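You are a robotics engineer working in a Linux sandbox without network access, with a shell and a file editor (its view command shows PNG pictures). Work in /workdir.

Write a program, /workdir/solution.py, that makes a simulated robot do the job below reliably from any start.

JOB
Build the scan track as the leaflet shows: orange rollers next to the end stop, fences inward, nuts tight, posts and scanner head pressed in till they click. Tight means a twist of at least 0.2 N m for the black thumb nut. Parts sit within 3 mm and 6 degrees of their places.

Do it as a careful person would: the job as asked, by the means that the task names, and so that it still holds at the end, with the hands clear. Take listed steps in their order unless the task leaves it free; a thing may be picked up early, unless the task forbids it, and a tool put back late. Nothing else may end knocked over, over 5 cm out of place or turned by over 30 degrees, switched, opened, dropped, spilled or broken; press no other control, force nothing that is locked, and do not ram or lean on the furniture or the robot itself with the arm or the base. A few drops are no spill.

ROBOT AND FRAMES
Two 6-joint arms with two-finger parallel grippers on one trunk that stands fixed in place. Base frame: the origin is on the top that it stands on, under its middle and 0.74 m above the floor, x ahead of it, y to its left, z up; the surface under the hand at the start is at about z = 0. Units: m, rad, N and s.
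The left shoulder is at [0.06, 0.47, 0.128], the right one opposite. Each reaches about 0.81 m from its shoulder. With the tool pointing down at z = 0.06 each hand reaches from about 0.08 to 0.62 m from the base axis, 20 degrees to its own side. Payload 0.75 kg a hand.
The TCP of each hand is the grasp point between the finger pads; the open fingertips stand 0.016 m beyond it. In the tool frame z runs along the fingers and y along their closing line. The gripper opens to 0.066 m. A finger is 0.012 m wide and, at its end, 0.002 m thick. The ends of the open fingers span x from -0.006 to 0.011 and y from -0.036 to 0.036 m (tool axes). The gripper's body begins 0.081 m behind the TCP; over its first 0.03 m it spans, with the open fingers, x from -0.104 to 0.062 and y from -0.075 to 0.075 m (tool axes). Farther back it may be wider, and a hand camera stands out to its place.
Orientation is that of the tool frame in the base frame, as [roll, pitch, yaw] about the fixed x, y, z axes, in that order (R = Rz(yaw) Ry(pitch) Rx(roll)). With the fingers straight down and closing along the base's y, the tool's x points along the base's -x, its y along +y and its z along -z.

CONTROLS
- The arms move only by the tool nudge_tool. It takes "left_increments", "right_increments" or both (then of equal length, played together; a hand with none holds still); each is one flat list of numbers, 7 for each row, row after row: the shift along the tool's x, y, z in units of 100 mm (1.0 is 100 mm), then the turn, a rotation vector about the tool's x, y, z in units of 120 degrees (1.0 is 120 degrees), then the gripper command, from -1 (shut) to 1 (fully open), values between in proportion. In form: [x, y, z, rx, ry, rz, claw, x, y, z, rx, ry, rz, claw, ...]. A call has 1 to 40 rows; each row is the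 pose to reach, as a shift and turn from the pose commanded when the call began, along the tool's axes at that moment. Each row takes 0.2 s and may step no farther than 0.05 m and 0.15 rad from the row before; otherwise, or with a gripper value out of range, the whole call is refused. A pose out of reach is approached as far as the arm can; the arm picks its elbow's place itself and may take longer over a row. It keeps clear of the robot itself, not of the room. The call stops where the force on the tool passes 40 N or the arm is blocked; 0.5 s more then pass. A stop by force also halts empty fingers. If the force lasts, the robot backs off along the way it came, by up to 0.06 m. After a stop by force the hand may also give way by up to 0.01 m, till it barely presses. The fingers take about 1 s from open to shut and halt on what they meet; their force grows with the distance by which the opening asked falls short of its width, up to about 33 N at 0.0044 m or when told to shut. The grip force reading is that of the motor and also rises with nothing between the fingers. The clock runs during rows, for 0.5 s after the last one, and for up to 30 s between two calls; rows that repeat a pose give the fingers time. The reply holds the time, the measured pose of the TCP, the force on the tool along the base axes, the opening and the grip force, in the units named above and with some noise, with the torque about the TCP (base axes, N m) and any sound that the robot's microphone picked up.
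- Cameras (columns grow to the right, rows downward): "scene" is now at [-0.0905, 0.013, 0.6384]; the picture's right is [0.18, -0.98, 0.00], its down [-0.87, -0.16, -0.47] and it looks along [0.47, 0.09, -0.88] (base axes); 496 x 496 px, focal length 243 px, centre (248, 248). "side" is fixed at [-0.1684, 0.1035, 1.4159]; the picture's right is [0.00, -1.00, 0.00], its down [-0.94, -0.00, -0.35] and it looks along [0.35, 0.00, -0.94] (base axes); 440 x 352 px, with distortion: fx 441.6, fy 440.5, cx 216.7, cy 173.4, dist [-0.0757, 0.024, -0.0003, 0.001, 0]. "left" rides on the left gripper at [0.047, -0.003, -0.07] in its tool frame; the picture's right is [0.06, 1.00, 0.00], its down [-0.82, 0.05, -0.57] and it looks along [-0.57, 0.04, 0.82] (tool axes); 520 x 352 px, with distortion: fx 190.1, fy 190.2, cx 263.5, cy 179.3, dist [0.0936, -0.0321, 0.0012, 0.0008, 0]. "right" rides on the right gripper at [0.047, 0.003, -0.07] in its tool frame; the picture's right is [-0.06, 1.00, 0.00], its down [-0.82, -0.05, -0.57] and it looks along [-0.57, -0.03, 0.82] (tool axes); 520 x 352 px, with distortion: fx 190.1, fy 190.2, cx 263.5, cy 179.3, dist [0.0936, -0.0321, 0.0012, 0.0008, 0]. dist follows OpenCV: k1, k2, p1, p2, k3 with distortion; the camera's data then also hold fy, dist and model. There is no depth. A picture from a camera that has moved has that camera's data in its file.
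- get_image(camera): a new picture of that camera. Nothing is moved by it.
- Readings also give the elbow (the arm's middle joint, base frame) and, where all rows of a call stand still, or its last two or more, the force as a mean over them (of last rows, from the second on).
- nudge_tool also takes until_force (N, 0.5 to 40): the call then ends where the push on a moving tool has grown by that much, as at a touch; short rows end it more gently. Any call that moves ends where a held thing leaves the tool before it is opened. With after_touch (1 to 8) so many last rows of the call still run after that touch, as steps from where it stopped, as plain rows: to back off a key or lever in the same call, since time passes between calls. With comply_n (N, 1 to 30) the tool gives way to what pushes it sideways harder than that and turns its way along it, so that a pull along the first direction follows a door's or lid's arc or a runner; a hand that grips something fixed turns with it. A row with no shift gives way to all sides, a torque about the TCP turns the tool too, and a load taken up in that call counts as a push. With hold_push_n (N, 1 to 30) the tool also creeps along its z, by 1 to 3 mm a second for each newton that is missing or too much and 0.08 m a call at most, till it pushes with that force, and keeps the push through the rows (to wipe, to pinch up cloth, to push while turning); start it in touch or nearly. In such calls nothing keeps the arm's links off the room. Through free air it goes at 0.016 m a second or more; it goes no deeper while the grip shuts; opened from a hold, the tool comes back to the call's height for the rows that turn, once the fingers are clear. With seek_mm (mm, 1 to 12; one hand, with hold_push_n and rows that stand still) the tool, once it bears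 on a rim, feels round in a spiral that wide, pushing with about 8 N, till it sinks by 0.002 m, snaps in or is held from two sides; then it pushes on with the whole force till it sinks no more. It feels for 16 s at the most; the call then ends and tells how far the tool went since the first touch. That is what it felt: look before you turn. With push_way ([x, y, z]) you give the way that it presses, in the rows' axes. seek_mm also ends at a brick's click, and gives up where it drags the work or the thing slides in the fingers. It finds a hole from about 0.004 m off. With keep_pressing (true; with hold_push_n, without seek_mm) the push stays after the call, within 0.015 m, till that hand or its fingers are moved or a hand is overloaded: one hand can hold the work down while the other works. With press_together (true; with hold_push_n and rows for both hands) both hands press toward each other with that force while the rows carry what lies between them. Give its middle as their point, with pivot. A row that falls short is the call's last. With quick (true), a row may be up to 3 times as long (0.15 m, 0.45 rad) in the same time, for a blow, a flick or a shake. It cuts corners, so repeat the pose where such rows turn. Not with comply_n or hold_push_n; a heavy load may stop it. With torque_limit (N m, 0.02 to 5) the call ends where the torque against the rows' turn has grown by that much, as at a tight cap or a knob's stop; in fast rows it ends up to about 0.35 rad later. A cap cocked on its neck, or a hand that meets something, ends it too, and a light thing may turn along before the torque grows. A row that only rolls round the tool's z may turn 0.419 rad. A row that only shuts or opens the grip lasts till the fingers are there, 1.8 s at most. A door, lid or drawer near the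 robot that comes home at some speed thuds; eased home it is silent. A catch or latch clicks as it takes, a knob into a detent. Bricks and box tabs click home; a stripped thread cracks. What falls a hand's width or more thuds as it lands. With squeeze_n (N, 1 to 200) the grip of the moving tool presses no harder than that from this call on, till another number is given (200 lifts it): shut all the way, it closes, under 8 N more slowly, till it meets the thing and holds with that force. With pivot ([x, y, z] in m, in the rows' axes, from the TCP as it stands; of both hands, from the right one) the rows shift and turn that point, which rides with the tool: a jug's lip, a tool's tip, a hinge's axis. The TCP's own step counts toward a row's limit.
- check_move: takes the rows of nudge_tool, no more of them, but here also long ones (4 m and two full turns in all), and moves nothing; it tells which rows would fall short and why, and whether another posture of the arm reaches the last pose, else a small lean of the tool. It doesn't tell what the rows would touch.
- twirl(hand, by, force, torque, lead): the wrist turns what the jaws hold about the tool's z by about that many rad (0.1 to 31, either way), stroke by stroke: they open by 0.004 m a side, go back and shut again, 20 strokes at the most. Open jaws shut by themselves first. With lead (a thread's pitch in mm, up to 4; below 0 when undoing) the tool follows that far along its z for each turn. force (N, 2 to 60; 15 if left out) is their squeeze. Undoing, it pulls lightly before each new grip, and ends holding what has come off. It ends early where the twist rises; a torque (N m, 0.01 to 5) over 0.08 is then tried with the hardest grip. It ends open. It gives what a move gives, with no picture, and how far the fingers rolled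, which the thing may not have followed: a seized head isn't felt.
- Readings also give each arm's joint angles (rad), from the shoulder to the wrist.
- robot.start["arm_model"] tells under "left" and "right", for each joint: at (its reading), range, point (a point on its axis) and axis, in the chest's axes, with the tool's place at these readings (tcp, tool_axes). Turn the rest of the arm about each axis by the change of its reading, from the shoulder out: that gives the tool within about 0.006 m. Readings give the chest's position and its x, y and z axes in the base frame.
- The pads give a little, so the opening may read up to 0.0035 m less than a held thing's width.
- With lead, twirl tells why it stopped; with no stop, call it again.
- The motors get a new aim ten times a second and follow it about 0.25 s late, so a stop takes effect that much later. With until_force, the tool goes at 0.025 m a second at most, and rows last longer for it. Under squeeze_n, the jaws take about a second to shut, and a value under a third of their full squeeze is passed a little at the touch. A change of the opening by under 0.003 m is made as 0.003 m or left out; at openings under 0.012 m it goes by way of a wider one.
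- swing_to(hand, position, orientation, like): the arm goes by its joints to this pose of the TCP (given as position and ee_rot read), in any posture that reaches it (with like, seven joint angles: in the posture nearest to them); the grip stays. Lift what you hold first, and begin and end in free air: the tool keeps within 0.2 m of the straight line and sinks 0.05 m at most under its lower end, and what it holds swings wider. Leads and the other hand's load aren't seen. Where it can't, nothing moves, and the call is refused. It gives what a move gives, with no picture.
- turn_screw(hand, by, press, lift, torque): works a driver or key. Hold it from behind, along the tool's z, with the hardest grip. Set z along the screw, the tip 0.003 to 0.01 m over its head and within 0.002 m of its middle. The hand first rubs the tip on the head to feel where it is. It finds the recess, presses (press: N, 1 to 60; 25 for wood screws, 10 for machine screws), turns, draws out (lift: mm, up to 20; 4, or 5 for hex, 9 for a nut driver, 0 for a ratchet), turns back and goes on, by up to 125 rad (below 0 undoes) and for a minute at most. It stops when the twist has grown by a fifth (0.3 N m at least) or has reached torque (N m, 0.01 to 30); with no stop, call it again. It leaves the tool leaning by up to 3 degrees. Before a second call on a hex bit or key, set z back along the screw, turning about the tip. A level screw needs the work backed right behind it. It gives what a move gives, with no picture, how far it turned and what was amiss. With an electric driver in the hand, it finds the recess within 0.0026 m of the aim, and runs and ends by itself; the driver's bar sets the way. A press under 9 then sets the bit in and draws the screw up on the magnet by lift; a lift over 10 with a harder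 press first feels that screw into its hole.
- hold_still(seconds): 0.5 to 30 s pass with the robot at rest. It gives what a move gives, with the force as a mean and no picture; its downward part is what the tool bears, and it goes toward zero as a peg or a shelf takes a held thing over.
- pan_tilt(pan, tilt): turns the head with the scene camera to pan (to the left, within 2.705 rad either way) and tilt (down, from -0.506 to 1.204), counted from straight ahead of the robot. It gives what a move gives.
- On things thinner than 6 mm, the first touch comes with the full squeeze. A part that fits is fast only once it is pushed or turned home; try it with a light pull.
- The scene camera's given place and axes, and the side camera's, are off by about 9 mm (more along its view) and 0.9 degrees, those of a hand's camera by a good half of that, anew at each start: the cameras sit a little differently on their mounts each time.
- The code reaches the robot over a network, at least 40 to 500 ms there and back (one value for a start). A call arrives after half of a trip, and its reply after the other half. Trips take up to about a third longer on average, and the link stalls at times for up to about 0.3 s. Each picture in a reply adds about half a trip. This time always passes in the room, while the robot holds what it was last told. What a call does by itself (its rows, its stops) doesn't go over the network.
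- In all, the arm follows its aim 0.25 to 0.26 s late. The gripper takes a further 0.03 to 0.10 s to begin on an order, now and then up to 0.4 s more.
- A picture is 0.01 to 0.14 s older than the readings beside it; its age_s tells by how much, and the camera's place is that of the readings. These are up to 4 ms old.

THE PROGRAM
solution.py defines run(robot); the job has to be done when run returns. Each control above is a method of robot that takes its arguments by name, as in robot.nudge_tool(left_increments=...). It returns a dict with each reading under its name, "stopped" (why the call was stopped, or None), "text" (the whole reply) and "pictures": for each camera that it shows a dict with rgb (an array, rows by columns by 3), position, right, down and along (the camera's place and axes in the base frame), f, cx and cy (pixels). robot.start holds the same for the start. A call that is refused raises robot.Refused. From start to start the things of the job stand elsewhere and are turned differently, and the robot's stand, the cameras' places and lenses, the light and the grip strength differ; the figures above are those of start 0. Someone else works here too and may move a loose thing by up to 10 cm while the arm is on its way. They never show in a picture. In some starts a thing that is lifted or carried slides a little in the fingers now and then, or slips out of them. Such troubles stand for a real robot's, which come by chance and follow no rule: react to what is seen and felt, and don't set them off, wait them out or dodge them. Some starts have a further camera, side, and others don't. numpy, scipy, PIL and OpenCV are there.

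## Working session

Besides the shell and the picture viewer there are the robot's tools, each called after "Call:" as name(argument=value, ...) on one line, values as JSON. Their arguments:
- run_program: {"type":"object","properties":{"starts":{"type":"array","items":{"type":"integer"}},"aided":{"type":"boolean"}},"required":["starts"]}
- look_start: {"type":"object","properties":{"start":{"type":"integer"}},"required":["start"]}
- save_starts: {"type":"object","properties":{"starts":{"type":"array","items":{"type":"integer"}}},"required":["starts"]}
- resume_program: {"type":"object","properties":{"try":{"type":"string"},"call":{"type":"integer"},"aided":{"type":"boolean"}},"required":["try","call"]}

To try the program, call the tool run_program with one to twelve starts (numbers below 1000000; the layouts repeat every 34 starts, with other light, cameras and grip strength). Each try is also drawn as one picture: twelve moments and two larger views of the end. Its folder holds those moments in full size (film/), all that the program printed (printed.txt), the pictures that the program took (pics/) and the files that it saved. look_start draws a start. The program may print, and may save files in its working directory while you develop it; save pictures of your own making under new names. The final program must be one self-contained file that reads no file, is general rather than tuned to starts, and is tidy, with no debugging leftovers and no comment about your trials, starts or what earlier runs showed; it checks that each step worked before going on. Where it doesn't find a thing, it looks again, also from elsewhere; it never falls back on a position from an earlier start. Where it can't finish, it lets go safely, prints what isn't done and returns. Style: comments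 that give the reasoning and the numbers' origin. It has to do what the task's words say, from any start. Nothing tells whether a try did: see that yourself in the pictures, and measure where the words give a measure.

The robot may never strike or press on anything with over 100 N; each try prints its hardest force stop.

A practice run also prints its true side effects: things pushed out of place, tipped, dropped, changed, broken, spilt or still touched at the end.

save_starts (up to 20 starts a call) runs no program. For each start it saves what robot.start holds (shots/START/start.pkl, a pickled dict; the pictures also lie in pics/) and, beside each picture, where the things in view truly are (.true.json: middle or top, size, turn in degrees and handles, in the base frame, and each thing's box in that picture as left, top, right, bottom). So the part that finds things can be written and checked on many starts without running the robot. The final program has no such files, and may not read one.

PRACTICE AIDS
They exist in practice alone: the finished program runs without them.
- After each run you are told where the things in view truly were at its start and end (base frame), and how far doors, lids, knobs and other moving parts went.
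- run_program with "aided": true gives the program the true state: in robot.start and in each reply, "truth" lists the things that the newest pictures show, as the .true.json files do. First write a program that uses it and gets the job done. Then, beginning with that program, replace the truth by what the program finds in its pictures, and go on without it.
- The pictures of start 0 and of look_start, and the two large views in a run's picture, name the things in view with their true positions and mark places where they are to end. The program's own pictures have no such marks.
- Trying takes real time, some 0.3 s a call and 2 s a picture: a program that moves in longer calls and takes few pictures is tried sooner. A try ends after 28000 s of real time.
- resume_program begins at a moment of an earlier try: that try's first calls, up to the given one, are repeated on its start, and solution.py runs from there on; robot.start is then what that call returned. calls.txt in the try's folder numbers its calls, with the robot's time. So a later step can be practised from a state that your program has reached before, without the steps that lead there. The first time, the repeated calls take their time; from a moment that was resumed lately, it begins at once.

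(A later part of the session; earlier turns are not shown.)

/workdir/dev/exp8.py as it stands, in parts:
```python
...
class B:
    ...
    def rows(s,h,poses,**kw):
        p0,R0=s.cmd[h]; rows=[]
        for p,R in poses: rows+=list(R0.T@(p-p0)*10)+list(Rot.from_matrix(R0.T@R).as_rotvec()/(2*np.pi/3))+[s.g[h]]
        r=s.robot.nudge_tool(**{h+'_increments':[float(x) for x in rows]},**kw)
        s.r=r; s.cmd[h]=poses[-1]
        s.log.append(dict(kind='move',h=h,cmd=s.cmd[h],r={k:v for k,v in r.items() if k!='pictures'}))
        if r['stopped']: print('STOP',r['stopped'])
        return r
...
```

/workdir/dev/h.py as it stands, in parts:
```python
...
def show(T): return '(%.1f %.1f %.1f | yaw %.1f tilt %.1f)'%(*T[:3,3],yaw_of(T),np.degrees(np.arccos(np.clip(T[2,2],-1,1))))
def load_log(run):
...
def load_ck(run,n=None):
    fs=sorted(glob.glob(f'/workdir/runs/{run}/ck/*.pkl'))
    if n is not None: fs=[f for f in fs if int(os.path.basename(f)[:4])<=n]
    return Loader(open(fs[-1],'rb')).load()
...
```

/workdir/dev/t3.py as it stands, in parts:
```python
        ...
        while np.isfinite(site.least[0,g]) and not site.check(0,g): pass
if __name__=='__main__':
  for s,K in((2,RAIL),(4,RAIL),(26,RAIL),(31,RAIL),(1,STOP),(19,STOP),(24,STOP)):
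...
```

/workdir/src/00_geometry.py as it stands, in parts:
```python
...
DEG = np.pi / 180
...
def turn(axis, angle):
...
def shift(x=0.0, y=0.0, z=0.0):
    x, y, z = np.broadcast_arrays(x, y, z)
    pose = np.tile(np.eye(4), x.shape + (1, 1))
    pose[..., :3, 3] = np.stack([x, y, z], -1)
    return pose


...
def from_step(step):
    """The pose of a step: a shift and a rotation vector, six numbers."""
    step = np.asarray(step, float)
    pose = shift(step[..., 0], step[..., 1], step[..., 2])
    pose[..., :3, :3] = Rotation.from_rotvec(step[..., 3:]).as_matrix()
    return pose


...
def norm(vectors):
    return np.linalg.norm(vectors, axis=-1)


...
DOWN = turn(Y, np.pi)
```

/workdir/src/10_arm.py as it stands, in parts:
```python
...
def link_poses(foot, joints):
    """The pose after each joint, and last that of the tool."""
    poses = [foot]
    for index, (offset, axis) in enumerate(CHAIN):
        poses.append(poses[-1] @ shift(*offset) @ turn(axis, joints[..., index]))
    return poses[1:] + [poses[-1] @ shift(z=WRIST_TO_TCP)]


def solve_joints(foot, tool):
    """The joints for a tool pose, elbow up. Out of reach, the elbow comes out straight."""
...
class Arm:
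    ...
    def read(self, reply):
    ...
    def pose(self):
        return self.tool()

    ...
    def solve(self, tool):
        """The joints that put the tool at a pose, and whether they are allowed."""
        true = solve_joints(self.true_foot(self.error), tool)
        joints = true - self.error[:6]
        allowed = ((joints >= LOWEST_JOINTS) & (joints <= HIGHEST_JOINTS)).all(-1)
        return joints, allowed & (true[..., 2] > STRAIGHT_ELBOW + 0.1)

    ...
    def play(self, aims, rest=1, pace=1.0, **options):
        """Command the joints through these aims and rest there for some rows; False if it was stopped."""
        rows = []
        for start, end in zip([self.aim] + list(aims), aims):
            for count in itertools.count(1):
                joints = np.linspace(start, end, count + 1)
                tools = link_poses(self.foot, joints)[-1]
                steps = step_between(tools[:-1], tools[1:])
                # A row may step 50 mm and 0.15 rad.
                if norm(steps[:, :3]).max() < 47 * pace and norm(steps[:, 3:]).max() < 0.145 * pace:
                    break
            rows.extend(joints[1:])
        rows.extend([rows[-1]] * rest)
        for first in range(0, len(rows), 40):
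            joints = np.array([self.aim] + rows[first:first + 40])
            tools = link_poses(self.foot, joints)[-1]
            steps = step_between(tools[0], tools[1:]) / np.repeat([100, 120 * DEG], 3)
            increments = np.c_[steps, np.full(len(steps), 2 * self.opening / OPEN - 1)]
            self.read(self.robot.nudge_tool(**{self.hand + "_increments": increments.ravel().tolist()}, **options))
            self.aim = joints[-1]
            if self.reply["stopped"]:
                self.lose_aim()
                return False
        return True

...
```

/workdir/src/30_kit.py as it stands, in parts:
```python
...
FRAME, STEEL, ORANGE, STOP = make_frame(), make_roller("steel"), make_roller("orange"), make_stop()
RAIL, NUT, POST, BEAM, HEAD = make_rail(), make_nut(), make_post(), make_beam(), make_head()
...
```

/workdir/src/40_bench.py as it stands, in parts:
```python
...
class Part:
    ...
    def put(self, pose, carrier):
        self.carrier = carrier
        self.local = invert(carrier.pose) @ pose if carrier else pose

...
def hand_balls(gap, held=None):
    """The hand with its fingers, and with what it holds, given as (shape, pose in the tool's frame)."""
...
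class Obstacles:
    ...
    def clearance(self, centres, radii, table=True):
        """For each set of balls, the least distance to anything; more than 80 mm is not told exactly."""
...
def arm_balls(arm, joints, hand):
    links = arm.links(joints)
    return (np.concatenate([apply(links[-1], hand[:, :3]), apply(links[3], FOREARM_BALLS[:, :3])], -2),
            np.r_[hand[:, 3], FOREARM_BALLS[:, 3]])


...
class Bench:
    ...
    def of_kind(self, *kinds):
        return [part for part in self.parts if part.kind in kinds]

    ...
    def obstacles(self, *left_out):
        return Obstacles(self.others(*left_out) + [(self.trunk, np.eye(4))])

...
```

```bash
cd /workdir; for s in 8 5 0; do echo == $s; sed -n '/CHECKPOINT post/,$p' runs/013_start$s/dev.log | grep -v "pick \|lifted\|CHECKP" | cut -c1-170; done
```

```text
== 8
#44 PLAN post right cost 0.0 final True (372.3 -316.4 104.8|yaw 105.5 tilt 179.9) (129.7 -21.9 117.5|yaw 160.8 tilt 180.0)
#46   fit post (372.7 -316.0 20.7|yaw -179.5 tilt 0.1) moved [-0.6 -0.5 0.9|-0.1 0.1 -0.0] sd [0.4 0.6 1.1|0.3 0.2 2.5] score 0.48 col 0.04 n 96
#51   closed 14.4 33.4 [0.4 -1.2 0.1|-0.2 -0.1 0.1] [0.7  0.09 3.79]
#54   fit post (130.0 -19.7 74.2|yaw -19.3 tilt 1.2) moved [-0.6 0.5 0.5|0.5 0.4 -0.0] sd [0.4 0.2 0.7|0.1 0.4 0.8] score 0.56 col 0.21 n 86
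#54   fit frame (234.7 -44.2 4.9|yaw -94.2 tilt 0.1) moved [-0.4 0.3 -0.1|0.0 0.0 0.0] sd [0.1 0.1 0.2|0.1 0.1 0.0] score 0.50 col 0.32 n 550
#57 PECK [0 0] [ 0.13 -0.21 20.22] [-0.28 -0.9  15.31] 1 [-0.3  -0.27 12.33] [0.7 0.7 0.8]
#63 PECK [2 0] [ 1.    0.07 20.48] [ 2.69 -0.51 16.24] 0 [ 2.67 -0.06 15.34] [ 0.  -0.4  3.8]
#69 PECK [-2  0] [-2.83 -0.09 19.8 ] [-2.    0.39 15.89] 1 [-1.49  1.25 14.1 ] [0.  0.2 2.5]
#75 PECK [0 2] [ 0.26  2.16 21.1 ] [-0.24  1.41 14.99] 1 [-0.69  1.09 10.39] [0.3 0.5 0.7]
#80 PECK [ 0 -2] [ 0.35 -2.07 21.12] [-1.61 -1.64 15.74] 1 [-1.36 -0.18 15.08] [-0.6  2.4 11.1]
#86 PECK [3.2 0. ] [ 4.55  1.77 23.31] [ 2.94 -0.06 15.36] 6 [ 3.11 -0.   15.46] [-0.3  1.1 13.9]
#92 PECK [-3.2  0. ] [-2.96  1.85 22.67] [-3.13 -0.95 15.35] 6 [-2.85 -0.38 15.35] [ 0.1  1.4 14.5]
#98 PECK [0.  3.2] [-0.26  1.81 20.92] [ 1.    1.61 15.34] 0 [0.56 0.89 9.94] [1.1 1.5 1. ]
#104 PECK [ 0.  -3.2] [ 0.97 -3.7  20.12] [ 0.94 -2.63 16.55] -1 [ 0.76 -2.12 15.15] [0.8 1.6 7.2]
#110 PECK [-0.48  0.74] [ 0.28  1.54 20.47] [-0.19 -0.29 16.86] 0 [-0.43 -0.44 14.36] [0.7 1.5 0.7]
#111   down [-0.3   0.12 11.84] [0.  0.3 0.9]
#112   down [-0.38  0.21  9.84] [0.6 1.2 0.8]
#113   down [-0.39  0.19  7.77] [0.4 1.1 0.8]
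#114   down [-0.26  0.2   5.57] [0.2 0.5 1.4]
#115   down [-0.36  0.24  3.47] [0.4 0.8 1.2]
#116   down [-0.23  0.24  1.87] [0.8 1.7 1.7]
#117   down [-0.31  0.14  0.27] [0.5 1.9 5. ]
#118   down [-0.13  0.67  0.17] [0.8 1.4 8.5]
#119   press 8 [0.   0.75 0.07] [ 0.61  2.14 12.36] 14.4
#120 TEXT nudge_tool heard: snap
#120   press 12 [ 0.32  0.09 -0.76] [ 1.06  0.58 13.39] 14.4
#121   press 16 [ 0.35 -0.24 -0.76] [ 1.14  1.25 19.54] 14.4
#122   press 20 [ 0.43 -0.39 -1.46] [ 0.92  2.64 21.6 ] 14.4
#123   press 24 [ 0.48 -0.32 -4.26] [ 1.17  4.08 21.05] 14.4
#124   press 28 [ 0.43 -0.9  -9.99] [ 1.85  5.67 21.81] 14.4
#125   press 32 [  0.44  -1.73 -18.77] [ 2.38  8.48 21.94] 14.7
#130   fit frame (234.6 -44.3 4.6|yaw -94.2 tilt 0.1) moved [0.1 -0.1 -0.3|-0.0 0.0 -0.0] sd [0.1 0.1 0.2|0.1 0.1 0.0] score 0.53 col 0.56 n 741
#130   fit post (130.2 -21.5 32.5|yaw -94.2 tilt 0.2) moved [-0.1 0.2 0.4|0.2 -0.1 0.0] sd [0.3 0.4 0.9|0.3 0.2 1.5] score 0.58 col 0.07 n 133
#130 RESULT post [-0.1 0.2 0.4|0.2 -0.1 0.0]
#130 PLAN post right cost 0.0 final True (373.4 -440.4 104.9|yaw 75.5 tilt 179.9) (341.4 -37.2 117.0|yaw -124.2 tilt 179.9)
#132   fit post (371.8 -439.8 20.5|yaw -179.5 tilt 0.3) moved [1.3 -0.7 0.6|-0.3 -0.0 -0.0] sd [0.4 0.7 1.1|0.4 0.2 2.5] score 0.47 col 0.18 n 92
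#137   closed 14.4 33.8 [-0.2 1.3 1.3|-0.3 -0.2 -0.3] [ 1.13 -0.29  3.21]
#140   fit post (338.6 -41.9 68.3|yaw 55.3 tilt 1.0) moved [-1.3 -0.9 2.2|-0.5 0.6 -0.0] sd [0.4 0.2 0.5|0.1 0.3 0.8] score 0.40 col 0.59 n 92
#140   fit frame (234.5 -44.4 5.0|yaw -94.1 tilt 0.1) moved [0.1 -0.0 0.5|-0.0 0.0 0.1] sd [0.1 0.1 0.2|0.1 0.1 0.0] score 0.57 col 0.55 n 383
#145 PECK [0 0] [ 0.45 -0.59 18.52] [ 0.59 -0.04 16.12] 0 [ 0.9   0.9  15.25] [3.4 5.  0.4]
#151 PECK [2 0] [ 3.67  0.59 20.59] [ 1.68 -0.14 16.67] 2 [ 1.5   0.16 14.27] [0.7 1.3 0.6]
#157 PECK [-2  0] [-1.78  0.05 21.61] [-1.1   1.15 18.98] -1 [-0.26  1.9  18.75] [ 3.1  4.6 -0.1]
#162 PECK [0 2] [ 0.32  2.24 20.76] [ 1.21  2.91 19.53] 1 [ 1.98  3.31 16.33] [1.3 2.6 0.6]
#168 PECK [ 0 -2] [-0.62 -2.83 21.45] [ 0.15 -0.77 19.01] -0 [-0.01 -0.1  17.65] [0.6 0.2 0.8]
#173 PECK [3.2 0. ] [ 3.59 -0.02 21.65] [ 3.9   1.44 16.2 ] -0 [ 5.06  2.57 16.06] [-0.2 -1.1  6.4]
#179 PECK [-3.2  0. ] [-3.23 -1.69 20.92] [-2.62  1.53 19.47] 1 [-2.1   1.99 15.88] [3.  6.2 0.5]
#185 PECK [0.  3.2] [-0.42  3.08 19.83] [ 0.54  4.89 16.17] 7 [ 2.13  6.86 15.89] [ 0.4  3.1 11.4]
#191 PECK [ 0.  -3.2] [-0.35 -2.66 20.65] [-0.38 -2.27 15.73] 7 [ 0.15 -1.73 15.73] [ 1.6  3.6 12.1]
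#195 PECK [1.5  0.16] [ 1.52 -0.15 21.72] [ 1.63 -0.06 15.71] 5 [ 2.5   0.95 15.72] [ 1.8  2.  12.4]
#195 NOT IN
#195 END real 284 s
== 5
#44 PLAN post right cost 0.5 final True (481.2 -212.3 103.7|yaw -105.2 tilt 170.3) (251.2 59.6 116.9|yaw -104.6 tilt 170.0)
#46   fit post (479.6 -210.6 19.0|yaw 179.8 tilt 0.3) moved [1.5 -2.2 0.3|-0.0 0.1 0.0] sd [0.3 0.8 1.2|0.4 0.2 2.5] score 0.30 col 0.12 n 124
#50   closed 14.4 33.0 [0.4 0.2 0.6|-0.2 0.1 0.1] [ 0.17 -0.31  3.2 ]
#53   fit post (250.9 61.0 70.4|yaw 75.6 tilt 0.3) moved [-0.1 0.1 0.6|0.0 0.6 0.0] sd [0.5 0.2 0.5|0.1 0.4 0.8] score 0.31 col 0.71 n 104
#53   fit frame (357.0 45.3 3.9|yaw -89.5 tilt 0.1) moved [0.1 -0.5 -0.7|-0.0 -0.0 0.0] sd [0.1 0.1 0.2|0.1 0.1 0.1] score 0.51 col 0.39 n 367
#58 PECK [0 0] [ 0.52 -0.02 20.39] [ 0.89 -0.15 17.73] 0 [ 0.74 -0.41 17.21] [ 1.6 -0.1  0.9]
#64 PECK [2 0] [ 1.97  1.46 24.45] [ 2.61  1.48 17.75] 0 [ 2.65  0.94 15.91] [-1.2 -0.7 -0.6]
#70 PECK [-2  0] [-2.42 -0.93 20.72] [-2.41 -0.51 15.95] -0 [-2.2  -0.32 14.25] [-0.1  1.4  1.7]
#76 PECK [0 2] [-0.44  2.77 21.58] [ 0.53  2.25 14.88] -1 [ 0.82  2.5  14.12] [1.8 6.7 1.8]
#80 PECK [ 0 -2] [-0.14 -1.82 20.12] [-0.04 -1.98 16.01] 2 [ 0.15 -1.44 13.25] [0.2 1.4 0.8]
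#85 PECK [3.2 0. ] [ 3.12 -0.06 21.26] [ 3.44 -0.09 15.75] 0 [ 3.93  1.57 14.35] [1.2 4.1 8.1]
#91 PECK [-3.2  0. ] [-3.05  0.64 20.88] [-3.08 -0.36 17.62] 0 [-3.2  -0.74 15.81] [0.6 1.6 1.5]
#97 PECK [0.  3.2] [-0.41  1.71 19.59] [ 0.49  2.67 18.39] 1 [ 0.7   2.57 16.99] [0.6 0.3 1.2]
#103 PECK [ 0.  -3.2] [ 0.1  -3.85 20.66] [-0.46 -3.8  18.15] -1 [-0.17 -2.96 16.49] [-0.7  0.  -1.1]
#109 PECK [0.67 0.58] [ 0.99  0.77 20.66] [ 0.89  1.98 19.11] 0 [ 0.68  1.98 19.11] [1.9 6.  1.2]
#109 NOT IN
#109 END real 176 s
== 0
#44 PLAN post left cost 11.4 final True (468.1 -118.3 104.2|yaw 119.1 tilt 135.0) (246.7 300.6 117.4|yaw 90.1 tilt 135.0)
#46   fit post (467.7 -120.1 22.4|yaw 179.0 tilt 0.3) moved [0.3 1.8 3.2|0.3 0.1 0.0] sd [0.3 0.5 0.3|0.5 0.3 2.5] score 0.42 col 0.12 n 147
#51   closed 14.5 33.2 [-2.2 -0.2 0.2|-0.5 -0.3 0.1] [-1.61  2.69  0.43]
#54   fit post (250.7 303.6 71.2|yaw -90.2 tilt 1.5) moved [-1.5 -1.0 -2.2|-1.1 1.0 -0.2] sd [1.2 0.1 0.2|0.1 0.7 0.9] score 0.39 col 0.08 n 127
#54   fit frame (231.7 194.9 5.2|yaw -179.8 tilt 0.1) moved [0.3 -0.3 0.3|-0.0 -0.1 0.0] sd [0.1 0.1 0.1|0.1 0.0 0.0] score 0.50 col 0.61 n 763
#59 PECK [0 0] [ 0.3  -0.17 20.51] [ 0.17 -0.58 16.71] 1 [ 0.21 -1.08 14.68] [0.  0.1 1.7]
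#65 PECK [2 0] [ 3.29 -0.25 22.85] [ 1.1  -0.65 15.66] 1 [-0.03 -0.94 12.16] [-0.3 -0.8 -0.4]
#71 PECK [-2  0] [-2.42 -0.68 20.8 ] [-2.56 -0.92 16.41] 1 [-2.2  -1.73 14.86] [0.6 1.1 2.6]
#77 PECK [0 2] [ 0.37  2.03 20.81] [ 1.08  1.28 16.55] 4 [ 1.95 -2.28 16.67] [-0.9  1.8  6.2]
#83 PECK [ 0 -2] [-0.32 -2.11 21.65] [-1.93 -4.16 16.33] 4 [-0.88 -9.12 16.  ] [-0.6  0.5  8.8]
#89 PECK [3.2 0. ] [ 1.67 -0.19 20.42] [ 2.77 -0.8  16.16] 3 [ 4.13 -2.83 16.09] [-1.  -0.6  7.8]
#95 PECK [-3.2  0. ] [-2.67  0.85 21.37] [-2.01 -0.77 15.82] 2 [-1.5  -3.84 15.56] [-1.5  0.4  6.5]
#101 PECK [0.  3.2] [-0.46  2.64 20.63] [-0.18  2.97 15.88] 2 [ 0.29  2.79 12.78] [ 0.  -0.5  1.4]
#105 PECK [ 0.  -3.2] [ 0.22 -3.29 21.94] [ 0.82 -4.23 15.8 ] 2 [ 1.63 -6.87 15.04] [-0.4 -0.2  5.8]
#111 PECK [-0.43 -0.24] [ 0.03 -0.92 21.67] [-1.49  0.39 15.26] 1 [-1.82  0.61 12.05] [ 0.4 -0.9  0.9]
#112   down [-2.1   0.61  8.18] [-0.3 -0.5  1.4]
#113   down [-3.39  0.82  4.12] [0.3 0.5 2. ]
#114   down [-3.16 -0.16  0.16] [-0.8 -0.3  3.8]
#115   down [-2.05 -4.8  -0.78] [ 0.4 -0.6  7.3]
#116   press 8 [-5.4   5.46 -7.24] [-0.98 -1.31 15.68] 12.0
#117   press 12 [ -5.38  26.1  -17.52] [ 0.95  1.48 19.39] 11.2
#118   press 16 [-15.94  58.44 -36.19] [-0.3   1.11 11.63] 11.0
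#119   press 20 [-14.36  72.77 -39.79] [  3.32 -10.96  27.59] 9.5
#120 STOPPED nudge_tool stopped in row 3 (left hand): the force on the tool passed its limit at 46 N (the readings are from after the stop); the commanded pose is now the
#120   press 24 [-12.12  80.71 -38.98] [  2.65 -13.39  37.37] 11.0
#125   fit frame (231.7 194.9 4.9|yaw -179.9 tilt 0.1) moved [-0.0 -0.0 -0.2|0.0 -0.0 -0.0] sd [0.1 0.2 0.2|0.1 0.1 0.1] score 0.51 col 0.69 n 591
#125   fit post (247.6 299.1 33.5|yaw -179.9 tilt 1.5) moved [-1.1 1.8 1.0|-0.0 -1.4 0.0] sd [0.7 0.9 0.4|1.1 0.4 1.5] score 0.14 col 0.18 n 135
#125 RESULT post [-0.0 -0.0 0.0|-0.0 -0.0 0.0]
#125 PLAN post right cost 1.2 final True (466.0 -242.2 104.3|yaw -151.0 tilt 165.1) (247.1 88.9 117.4|yaw -104.9 tilt 165.0)
#129   fit post (467.4 -243.5 21.0|yaw 179.0 tilt 0.2) moved [-1.6 1.2 1.7|-0.1 0.2 0.0] sd [0.7 0.3 1.0|0.2 0.4 2.5] score 0.45 col 0.21 n 124
#134   closed 14.7 33.2 [0.2 0.1 2.0|-0.1 -0.1 -0.1] [0.52 0.23 2.58]
#137   fit post (245.3 90.6 58.5|yaw 75.2 tilt 2.1) moved [-0.5 0.6 0.5|-0.1 1.1 -0.0] sd [0.4 0.1 0.3|0.1 0.4 0.8] score 0.45 col 0.07 n 113
#137   fit frame (231.9 194.7 5.5|yaw -179.8 tilt 0.1) moved [-0.2 0.2 0.6|-0.0 0.0 0.0] sd [0.1 0.1 0.2|0.1 0.1 0.0] score 0.46 col 0.54 n 667
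#142 PECK [0 0] [-0.71  0.01 19.87] [-0.79 -0.14 16.36] -0 [-1.03 -1.2  13.77] [ 1.2  6.8 -0.9]
#148 PECK [2 0] [ 1.62 -0.1  20.49] [ 1.65 -1.9  14.71] 1 [ 1.52 -2.35 14.83] [3.1 7.7 1.2]
#154 PECK [-2  0] [-2.65 -1.42 20.22] [-3.4  -0.99 15.08] -1 [-2.65  2.32 14.71] [1.5 4.8 6.6]
#159 PECK [0 2] [-0.04  2.2  21.02] [ 0.96  2.66 14.58] 4 [ 1.35  5.49 14.59] [ 1.7  2.4 11.1]
#164 PECK [ 0 -2] [-0.27 -1.8  20.57] [ 0.63 -0.24 16.79] 1 [ 1.57  1.88 15.78] [ 0.  -1.3 -0.1]
#170 PECK [3.2 0. ] [ 4.09  0.57 20.97] [ 2.02 -1.05 15.77] 0 [ 2.18 -0.97 14.41] [2.5 5.7 3.4]
#176 PECK [-3.2  0. ] [-3.89  0.54 22.26] [-3.86 -0.29 14.98] 2 [-2.61  2.28 14.29] [1.4 1.2 4.8]
#182 PECK [0.  3.2] [ 0.47  4.24 22.52] [ 0.94  4.44 18.39] -0 [ 0.96  4.35 18.6 ] [ 1.1  1.2 -2.2]
#188 PECK [ 0.  -3.2] [ 0.05 -3.39 21.26] [-0.2  -2.45 15.77] -1 [-0.92 -1.77 14.65] [-1.3 -1.9  0.4]
#194 PECK [-0.31  0.54] [-0.51 -0.4  20.96] [-1.15  2.46 18.32] -0 [-1.25  2.47 18.42] [ 2.   2.6 -0.9]
#194 NOT IN
#194 END real 276 s
```

```bash
cd /workdir
cat > dev/t_lag.py <<'E'
from h import *
def series(run,n0):
    L=load_log(run); job=load_ck(run,n0); arms={a.hand:a for a in job.bench.arms}; out=[]
    cmd={h:link_poses(a.foot,a.aim)[-1] for h,a in arms.items()}
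    for n in range(n0+1,len(L)):
        name,kw,r=L[n]
        if name!='nudge_tool' or not isinstance(r,dict): continue
        h='left' if 'left_increments' in kw else 'right'; rows=np.array(kw[h+'_increments']).reshape(-1,7)
        cmd[h]=cmd[h]@from_step(rows[-1,:6]*np.repeat([100,120*DEG],3)); a=arms[h]; a.read(r)
        out.append((n,h,solve_joints(a.foot,cmd[h]),a.joints.copy(),a.force.copy(),len(rows)))
    return out
if __name__=='__main__':
    S=series(sys.argv[1],44); lo,hi=int(sys.argv[2]),int(sys.argv[3])
    for p,s in zip(S,S[1:]):
        if lo<=s[0]<=hi:
            da,dq,lag=np.degrees(s[2]-p[2]),np.degrees(s[3]-p[3]),np.degrees(s[2]-s[3])
            print(s[0],s[5],' | '.join('%5.2f %5.2f %5.2f'%(da[j],dq[j],lag[j]) for j in (0,1,2,4)),'F',s[4])
E
echo "  (daim dq lag) for waist|shoulder|elbow|pitch"; python3 dev/t_lag.py 013_start8 139 195
```

```text
  (daim dq lag) for waist|shoulder|elbow|pitch
139 25 50.81 51.12 -0.11 | 40.94 40.07 -0.16 | -59.62 -59.09 -1.97 | 20.13 20.09  0.50 F [-3.61 -5.86 -2.67]
141 3 -0.42 -0.21 -0.32 |  0.14  0.35 -0.37 |  4.50  3.18 -0.65 | -4.21 -4.04  0.32 F [0.3 0.5 0.2]
142 2 -0.05 -0.02 -0.35 | -1.24  0.02 -1.64 | -1.20 -0.26 -1.59 |  0.32  0.59  0.06 F [-1.1 -0.9 -2.5]
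143 2 -0.04 -0.22 -0.17 | -0.25  0.07 -1.95 | -0.08 -0.36 -1.31 | -0.29 -0.17 -0.05 F [-0.8 -0.7 -2.9]
144 2  0.56  0.06  0.33 | -0.25 -0.28 -1.92 |  1.94  0.94 -0.31 | -1.07 -1.01 -0.11 F [4.7 5.8 0.5]
145 2 -0.11  0.00  0.22 |  0.13  0.03 -1.82 |  0.32  0.12 -0.10 | -0.43 -0.33 -0.22 F [3.4 5.  0.4]
146 2 -0.00  0.04  0.18 | -0.06  0.02 -1.90 | -2.66 -1.38 -1.39 |  1.77  1.31  0.25 F [-0.8 -0.7 -2.8]
147 2 -0.64 -0.12 -0.34 |  1.49  0.02 -0.43 |  0.96  0.10 -0.53 | -0.09  0.21 -0.06 F [0.8 2.1 1.5]
148 2 -0.00 -0.16 -0.19 |  0.05  0.08 -0.45 | -0.03  0.04 -0.60 | -0.11 -0.06 -0.10 F [ 0.4 -1.7 -0.3]
149 2  0.56  0.09  0.29 | -0.00  0.06 -0.51 | -0.86 -0.10 -1.36 | -0.08 -0.38  0.20 F [-2.9 -5.6 -2.1]
150 2  0.04  0.13  0.20 | -0.03 -0.03 -0.51 |  1.77  0.80 -0.40 | -0.74 -0.47 -0.06 F [1.4 0.8 1.8]
151 2  0.00  0.04  0.16 |  0.03  0.06 -0.53 |  0.40  0.36 -0.35 | -0.37 -0.42 -0.01 F [0.7 1.3 0.6]
152 2 -0.00  0.02  0.14 | -1.33 -0.02 -1.84 | -2.58 -1.42 -1.51 |  1.79  1.39  0.40 F [-0.5 -0.2 -2.1]
153 2  0.37  0.35  0.16 | -0.59 -0.60 -1.84 |  2.26  1.41 -0.66 | -0.91 -0.90  0.39 F [4.4 6.1 0. ]
154 2 -0.62 -0.21 -0.25 | -0.03 -0.00 -1.87 | -0.90 -0.10 -1.46 |  0.19  0.39  0.18 F [-0.3 -0.8 -2.4]
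155 2  0.57  0.03  0.29 |  0.00  0.04 -1.91 | -0.03 -0.30 -1.20 | -0.10  0.08 -0.00 F [-0.5  0.2 -1.1]
156 2  0.05  0.11  0.22 |  0.05 -0.17 -1.69 |  1.69  0.80 -0.30 | -1.07 -1.04 -0.03 F [ 2.8  3.8 -0.7]
157 2  0.00  0.07  0.15 |  0.03 -0.06 -1.60 |  0.19  0.15 -0.26 | -0.46 -0.36 -0.13 F [ 3.1  4.6 -0.1]
158 2 -0.00  0.05  0.11 | -0.03 -0.03 -1.61 | -1.95 -0.94 -1.27 |  1.08  1.02 -0.08 F [-1.9 -1.6 -1.9]
159 2 -0.60 -0.22 -0.27 |  2.04  1.25 -0.81 | -1.18 -1.58 -0.87 |  0.93  0.97 -0.12 F [-3.7 -5.4 -3.2]
160 2 -0.01 -0.10 -0.18 | -1.47 -0.51 -1.78 |  0.99  0.90 -0.78 | -0.19 -0.64  0.33 F [4.3 6.3 0.7]
161 2  0.54  0.21  0.14 |  1.31  0.07 -0.54 |  0.67  0.11 -0.22 | -0.81 -0.35 -0.13 F [0.7 2.  1.2]
162 2  0.00 -0.01  0.15 | -0.10 -0.06 -0.58 |  0.07  0.72 -0.87 | -0.34 -0.88  0.41 F [1.3 2.6 0.6]
163 2 -0.00 -0.01  0.16 | -0.13  0.08 -0.78 | -1.47 -1.45 -0.89 |  1.05  1.88 -0.42 F [-4.4 -6.3 -2.5]
164 2 -0.78 -0.49 -0.13 | -1.84 -0.72 -1.90 |  2.00  1.74 -0.63 | -0.41 -1.16  0.33 F [3.9 6.7 0.4]
165 2  0.58  0.16  0.28 | -0.06 -0.08 -1.88 |  0.04  0.05 -0.64 |  0.20  0.55 -0.02 F [ 4.2  5.9 -0.4]
166 2 -0.03  0.03  0.23 |  0.00 -0.18 -1.70 | -0.00  0.23 -0.86 | -0.21 -0.28  0.05 F [ 3.2  4.5 -0.4]
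167 2 -0.05  0.01  0.17 |  1.24  0.05 -0.51 |  0.87  0.39 -0.38 | -0.94 -0.85 -0.05 F [-1.3 -0.7 -0.4]
168 2  0.00 -0.00  0.18 | -0.15  0.05 -0.70 |  0.25  0.18 -0.31 | -0.45 -0.30 -0.19 F [0.6 0.2 0.8]
169 2 -0.00  0.05  0.13 | -0.05  0.09 -0.83 | -1.76 -0.36 -1.70 |  1.34  0.68  0.46 F [-2.2 -2.8 -3. ]
170 2 -0.58 -0.21 -0.25 |  1.04  0.65 -0.44 | -1.39 -1.63 -1.46 |  0.78  1.13  0.11 F [-3.5 -5.7 -2.8]
171 2 -0.05  0.02 -0.31 |  0.17 -0.01 -0.26 | -0.24 -0.02 -1.68 | -0.05 -0.34  0.41 F [-2.5 -4.1 -1. ]
172 2 -0.06  0.00 -0.37 |  0.21  0.22 -0.27 |  1.41  0.66 -0.92 | -1.00 -1.02  0.43 F [ 0.6  2.  -0.1]
173 2  0.08 -0.09 -0.20 | -0.04  0.03 -0.34 |  0.60 -0.02 -0.30 | -0.94 -0.31 -0.20 F [-0.2 -1.1  6.4]
174 2 -0.00 -0.03 -0.17 | -0.04  0.09 -0.47 | -2.53 -1.31 -1.53 |  1.62  1.22  0.20 F [-3.7 -5.4 -0.9]
175 2  1.04  0.58  0.29 | -2.26 -1.00 -1.73 |  2.61  1.85 -0.77 | -0.41 -0.41  0.20 F [ 4.4  6.8 -0.4]
176 2  0.03  0.14  0.18 |  0.00  0.07 -1.80 |  0.05 -0.12 -0.59 |  0.13  0.06  0.27 F [ 3.3  5.8 -0.3]
177 2 -0.55 -0.13 -0.23 | -0.00 -0.01 -1.79 |  0.14  0.10 -0.56 |  0.07  0.47 -0.14 F [ 0.2  0.5 -1.7]
178 2  0.04 -0.02 -0.18 |  0.00 -0.15 -1.64 |  0.94  0.55 -0.16 | -1.18 -1.14 -0.18 F [2.4 4.9 0.8]
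179 2  0.00 -0.01 -0.17 |  0.03 -0.08 -1.53 |  0.10  0.82 -0.88 | -0.40 -0.97  0.40 F [3.  6.2 0.5]
180 2 -0.00  0.01 -0.18 | -0.31 -0.12 -1.72 | -1.83 -0.93 -1.78 |  0.98  0.94  0.44 F [-0.2 -0.3 -3. ]
181 2 -0.05 -0.03 -0.20 |  2.81  1.42 -0.34 | -2.02 -2.13 -1.67 |  1.26  1.52  0.18 F [-4.4 -6.1 -2.8]
182 2 -0.02 -0.00 -0.22 |  0.01  0.03 -0.36 | -0.14 -0.32 -1.49 |  0.08  0.23  0.03 F [-3.3 -5.6 -2. ]
183 2 -0.02 -0.03 -0.20 | -0.01 -0.01 -0.35 |  1.00  0.35 -0.83 | -0.17 -0.28  0.14 F [-0.2 -1.3 -1. ]
184 2  0.02 -0.01 -0.17 |  0.03  0.25 -0.57 |  0.74  0.26 -0.35 | -0.82 -0.76  0.07 F [0.9 2.8 6.6]
185 2  0.00  0.02 -0.20 |  0.48 -0.06 -0.03 |  0.42  0.17 -0.10 | -0.53 -0.67  0.21 F [ 0.4  3.1 11.4]
186 2 -0.00 -0.05 -0.14 | -0.35  0.28 -0.66 | -2.79 -1.69 -1.20 |  1.23  1.70 -0.25 F [-3.  -6.5 -2.2]
187 2 -0.44 -0.42 -0.16 | -2.97 -1.58 -2.05 |  3.86  3.08 -0.42 | -0.77 -1.05  0.03 F [4.4 7.5 0.9]
188 2  0.56  0.01  0.39 | -0.20 -0.34 -1.91 |  0.24  0.45 -0.63 | -0.04 -0.34  0.33 F [3.6 5.9 0.4]
189 2  0.05  0.19  0.26 |  1.56  0.14 -0.48 | -1.00 -0.17 -1.46 |  0.20  0.27  0.25 F [-3.2 -6.8 -1.7]
190 2 -0.56 -0.09 -0.22 | -0.02 -0.18 -0.33 |  1.81  1.25 -0.89 | -0.98 -1.32  0.58 F [2.7 4.1 7.4]
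191 2  0.03  0.02 -0.22 |  0.36 -0.03  0.06 |  1.12  0.05  0.18 | -0.94 -0.20 -0.16 F [ 1.6  3.6 12.1]
192 2  0.02  0.01 -0.21 | -2.08 -0.37 -1.65 | -2.91 -0.79 -1.94 |  1.74  1.06  0.53 F [ 0.3 -0.7 -2.8]
193 2  0.02 -0.02 -0.17 |  2.63  1.01 -0.03 | -1.59 -1.44 -2.09 |  0.86  0.67  0.71 F [-4.1 -6.3 -1.8]
194 2  0.03 -0.02 -0.13 |  0.34  0.54 -0.23 |  1.60  0.21 -0.69 | -0.86 -0.39  0.25 F [0.1 2.2 4.9]
195 2  0.00 -0.01 -0.12 |  0.48 -0.02  0.27 |  0.75  0.03  0.03 | -0.47 -0.29  0.07 F [ 1.8  2.  12.4]
```

```bash
cd /workdir
cat > dev/t5b.py <<'E'
from h import *
job=load_ck('011_start5',265); b=job.bench
nut=min(b.of_kind(NUT),key=lambda p:norm(p.pose[:2,3]-[198,-288])); nut.put(shift(149.3,-51.5,-2.3),None)
print([ (p.kind.name,show(p.pose)) for p in b.of_kind(NUT,FRAME,RAIL)])
a=b.arms[0]
for x,y in ((150,-50),(149.3,-51.5),(160,-50),(175,-50)):
  for yaw in range(0,360,45):
    t=shift(x,y,19)@turn(Z,yaw*DEG)@DOWN
    j,ok=a.solve(np.array([t,t@shift(z=-60)]))
    c,r=arm_balls(a,j,hand_balls(40)); 
    print(x,y,yaw,ok,j[0],b.obstacles(nut).clearance(c,r,table=False))
E
python3 dev/t5b.py | head -18
```

```text
[('frame', '(358.0 45.6 4.8 | yaw -89.5 tilt 0.1)'), ('rail', '(433.9 61.2 44.7 | yaw 90.5 tilt 0.1)'), ('rail', '(281.9 60.0 44.9 | yaw -89.5 tilt 0.1)'), ('nut', '(149.3 -51.5 -2.3 | yaw 0.0 tilt 0.0)'), ('nut', '(139.6 -135.9 -0.0 | yaw -103.1 tilt 0.0)'), ('nut', '(244.7 -209.5 0.1 | yaw 94.0 tilt 0.0)'), ('nut', '(355.6 -180.2 -0.4 | yaw -53.4 tilt 0.0)')]
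150 -50 0 [ True  True] [-1.4   0.72  1.19 -0.05  1.24 -1.41] [45.   73.54]
150 -50 45 [ True  True] [-1.4   0.72  1.19 -0.05  1.24 -2.19] [48.76 70.84]
150 -50 90 [False False] [-1.4   0.72  1.19 -0.05  1.24 -2.98] [54.99 69.81]
150 -50 135 [ True  True] [-1.4   0.72  1.19 -0.05  1.24  2.52] [41.67 56.17]
150 -50 180 [ True  True] [-1.4   0.72  1.19 -0.05  1.24  1.73] [31.74 44.39]
150 -50 225 [ True  True] [-1.4   0.72  1.19 -0.05  1.24  0.95] [53.73 70.84]
150 -50 270 [ True  True] [-1.4   0.72  1.19 -0.05  1.24  0.16] [54.99 69.81]
150 -50 315 [ True  True] [-1.4   0.72  1.19 -0.05  1.24 -0.62] [47.92 76.87]
149.3 -51.5 0 [ True  True] [-1.4   0.72  1.18 -0.05  1.25 -1.41] [43.54 72.45]
149.3 -51.5 45 [ True  True] [-1.4   0.72  1.18 -0.05  1.25 -2.2 ] [47.21 70.38]
149.3 -51.5 90 [False False] [-1.4   0.72  1.18 -0.05  1.25 -2.98] [54.66 69.41]
149.3 -51.5 135 [ True  True] [-1.4   0.72  1.18 -0.05  1.25  2.52] [40.98 55.47]
149.3 -51.5 180 [ True  True] [-1.4   0.72  1.18 -0.05  1.25  1.73] [31.87 44.36]
149.3 -51.5 225 [ True  True] [-1.4   0.72  1.18 -0.05  1.25  0.95] [52.22 70.38]
149.3 -51.5 270 [ True  True] [-1.4   0.72  1.18 -0.05  1.25  0.16] [54.66 69.41]
149.3 -51.5 315 [ True  True] [-1.4   0.72  1.18 -0.05  1.25 -0.62] [46.58 75.77]
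160 -50 0 [ True  True] [-1.38  0.72  1.17 -0.05  1.25 -1.39] [38.86 74.92]
```

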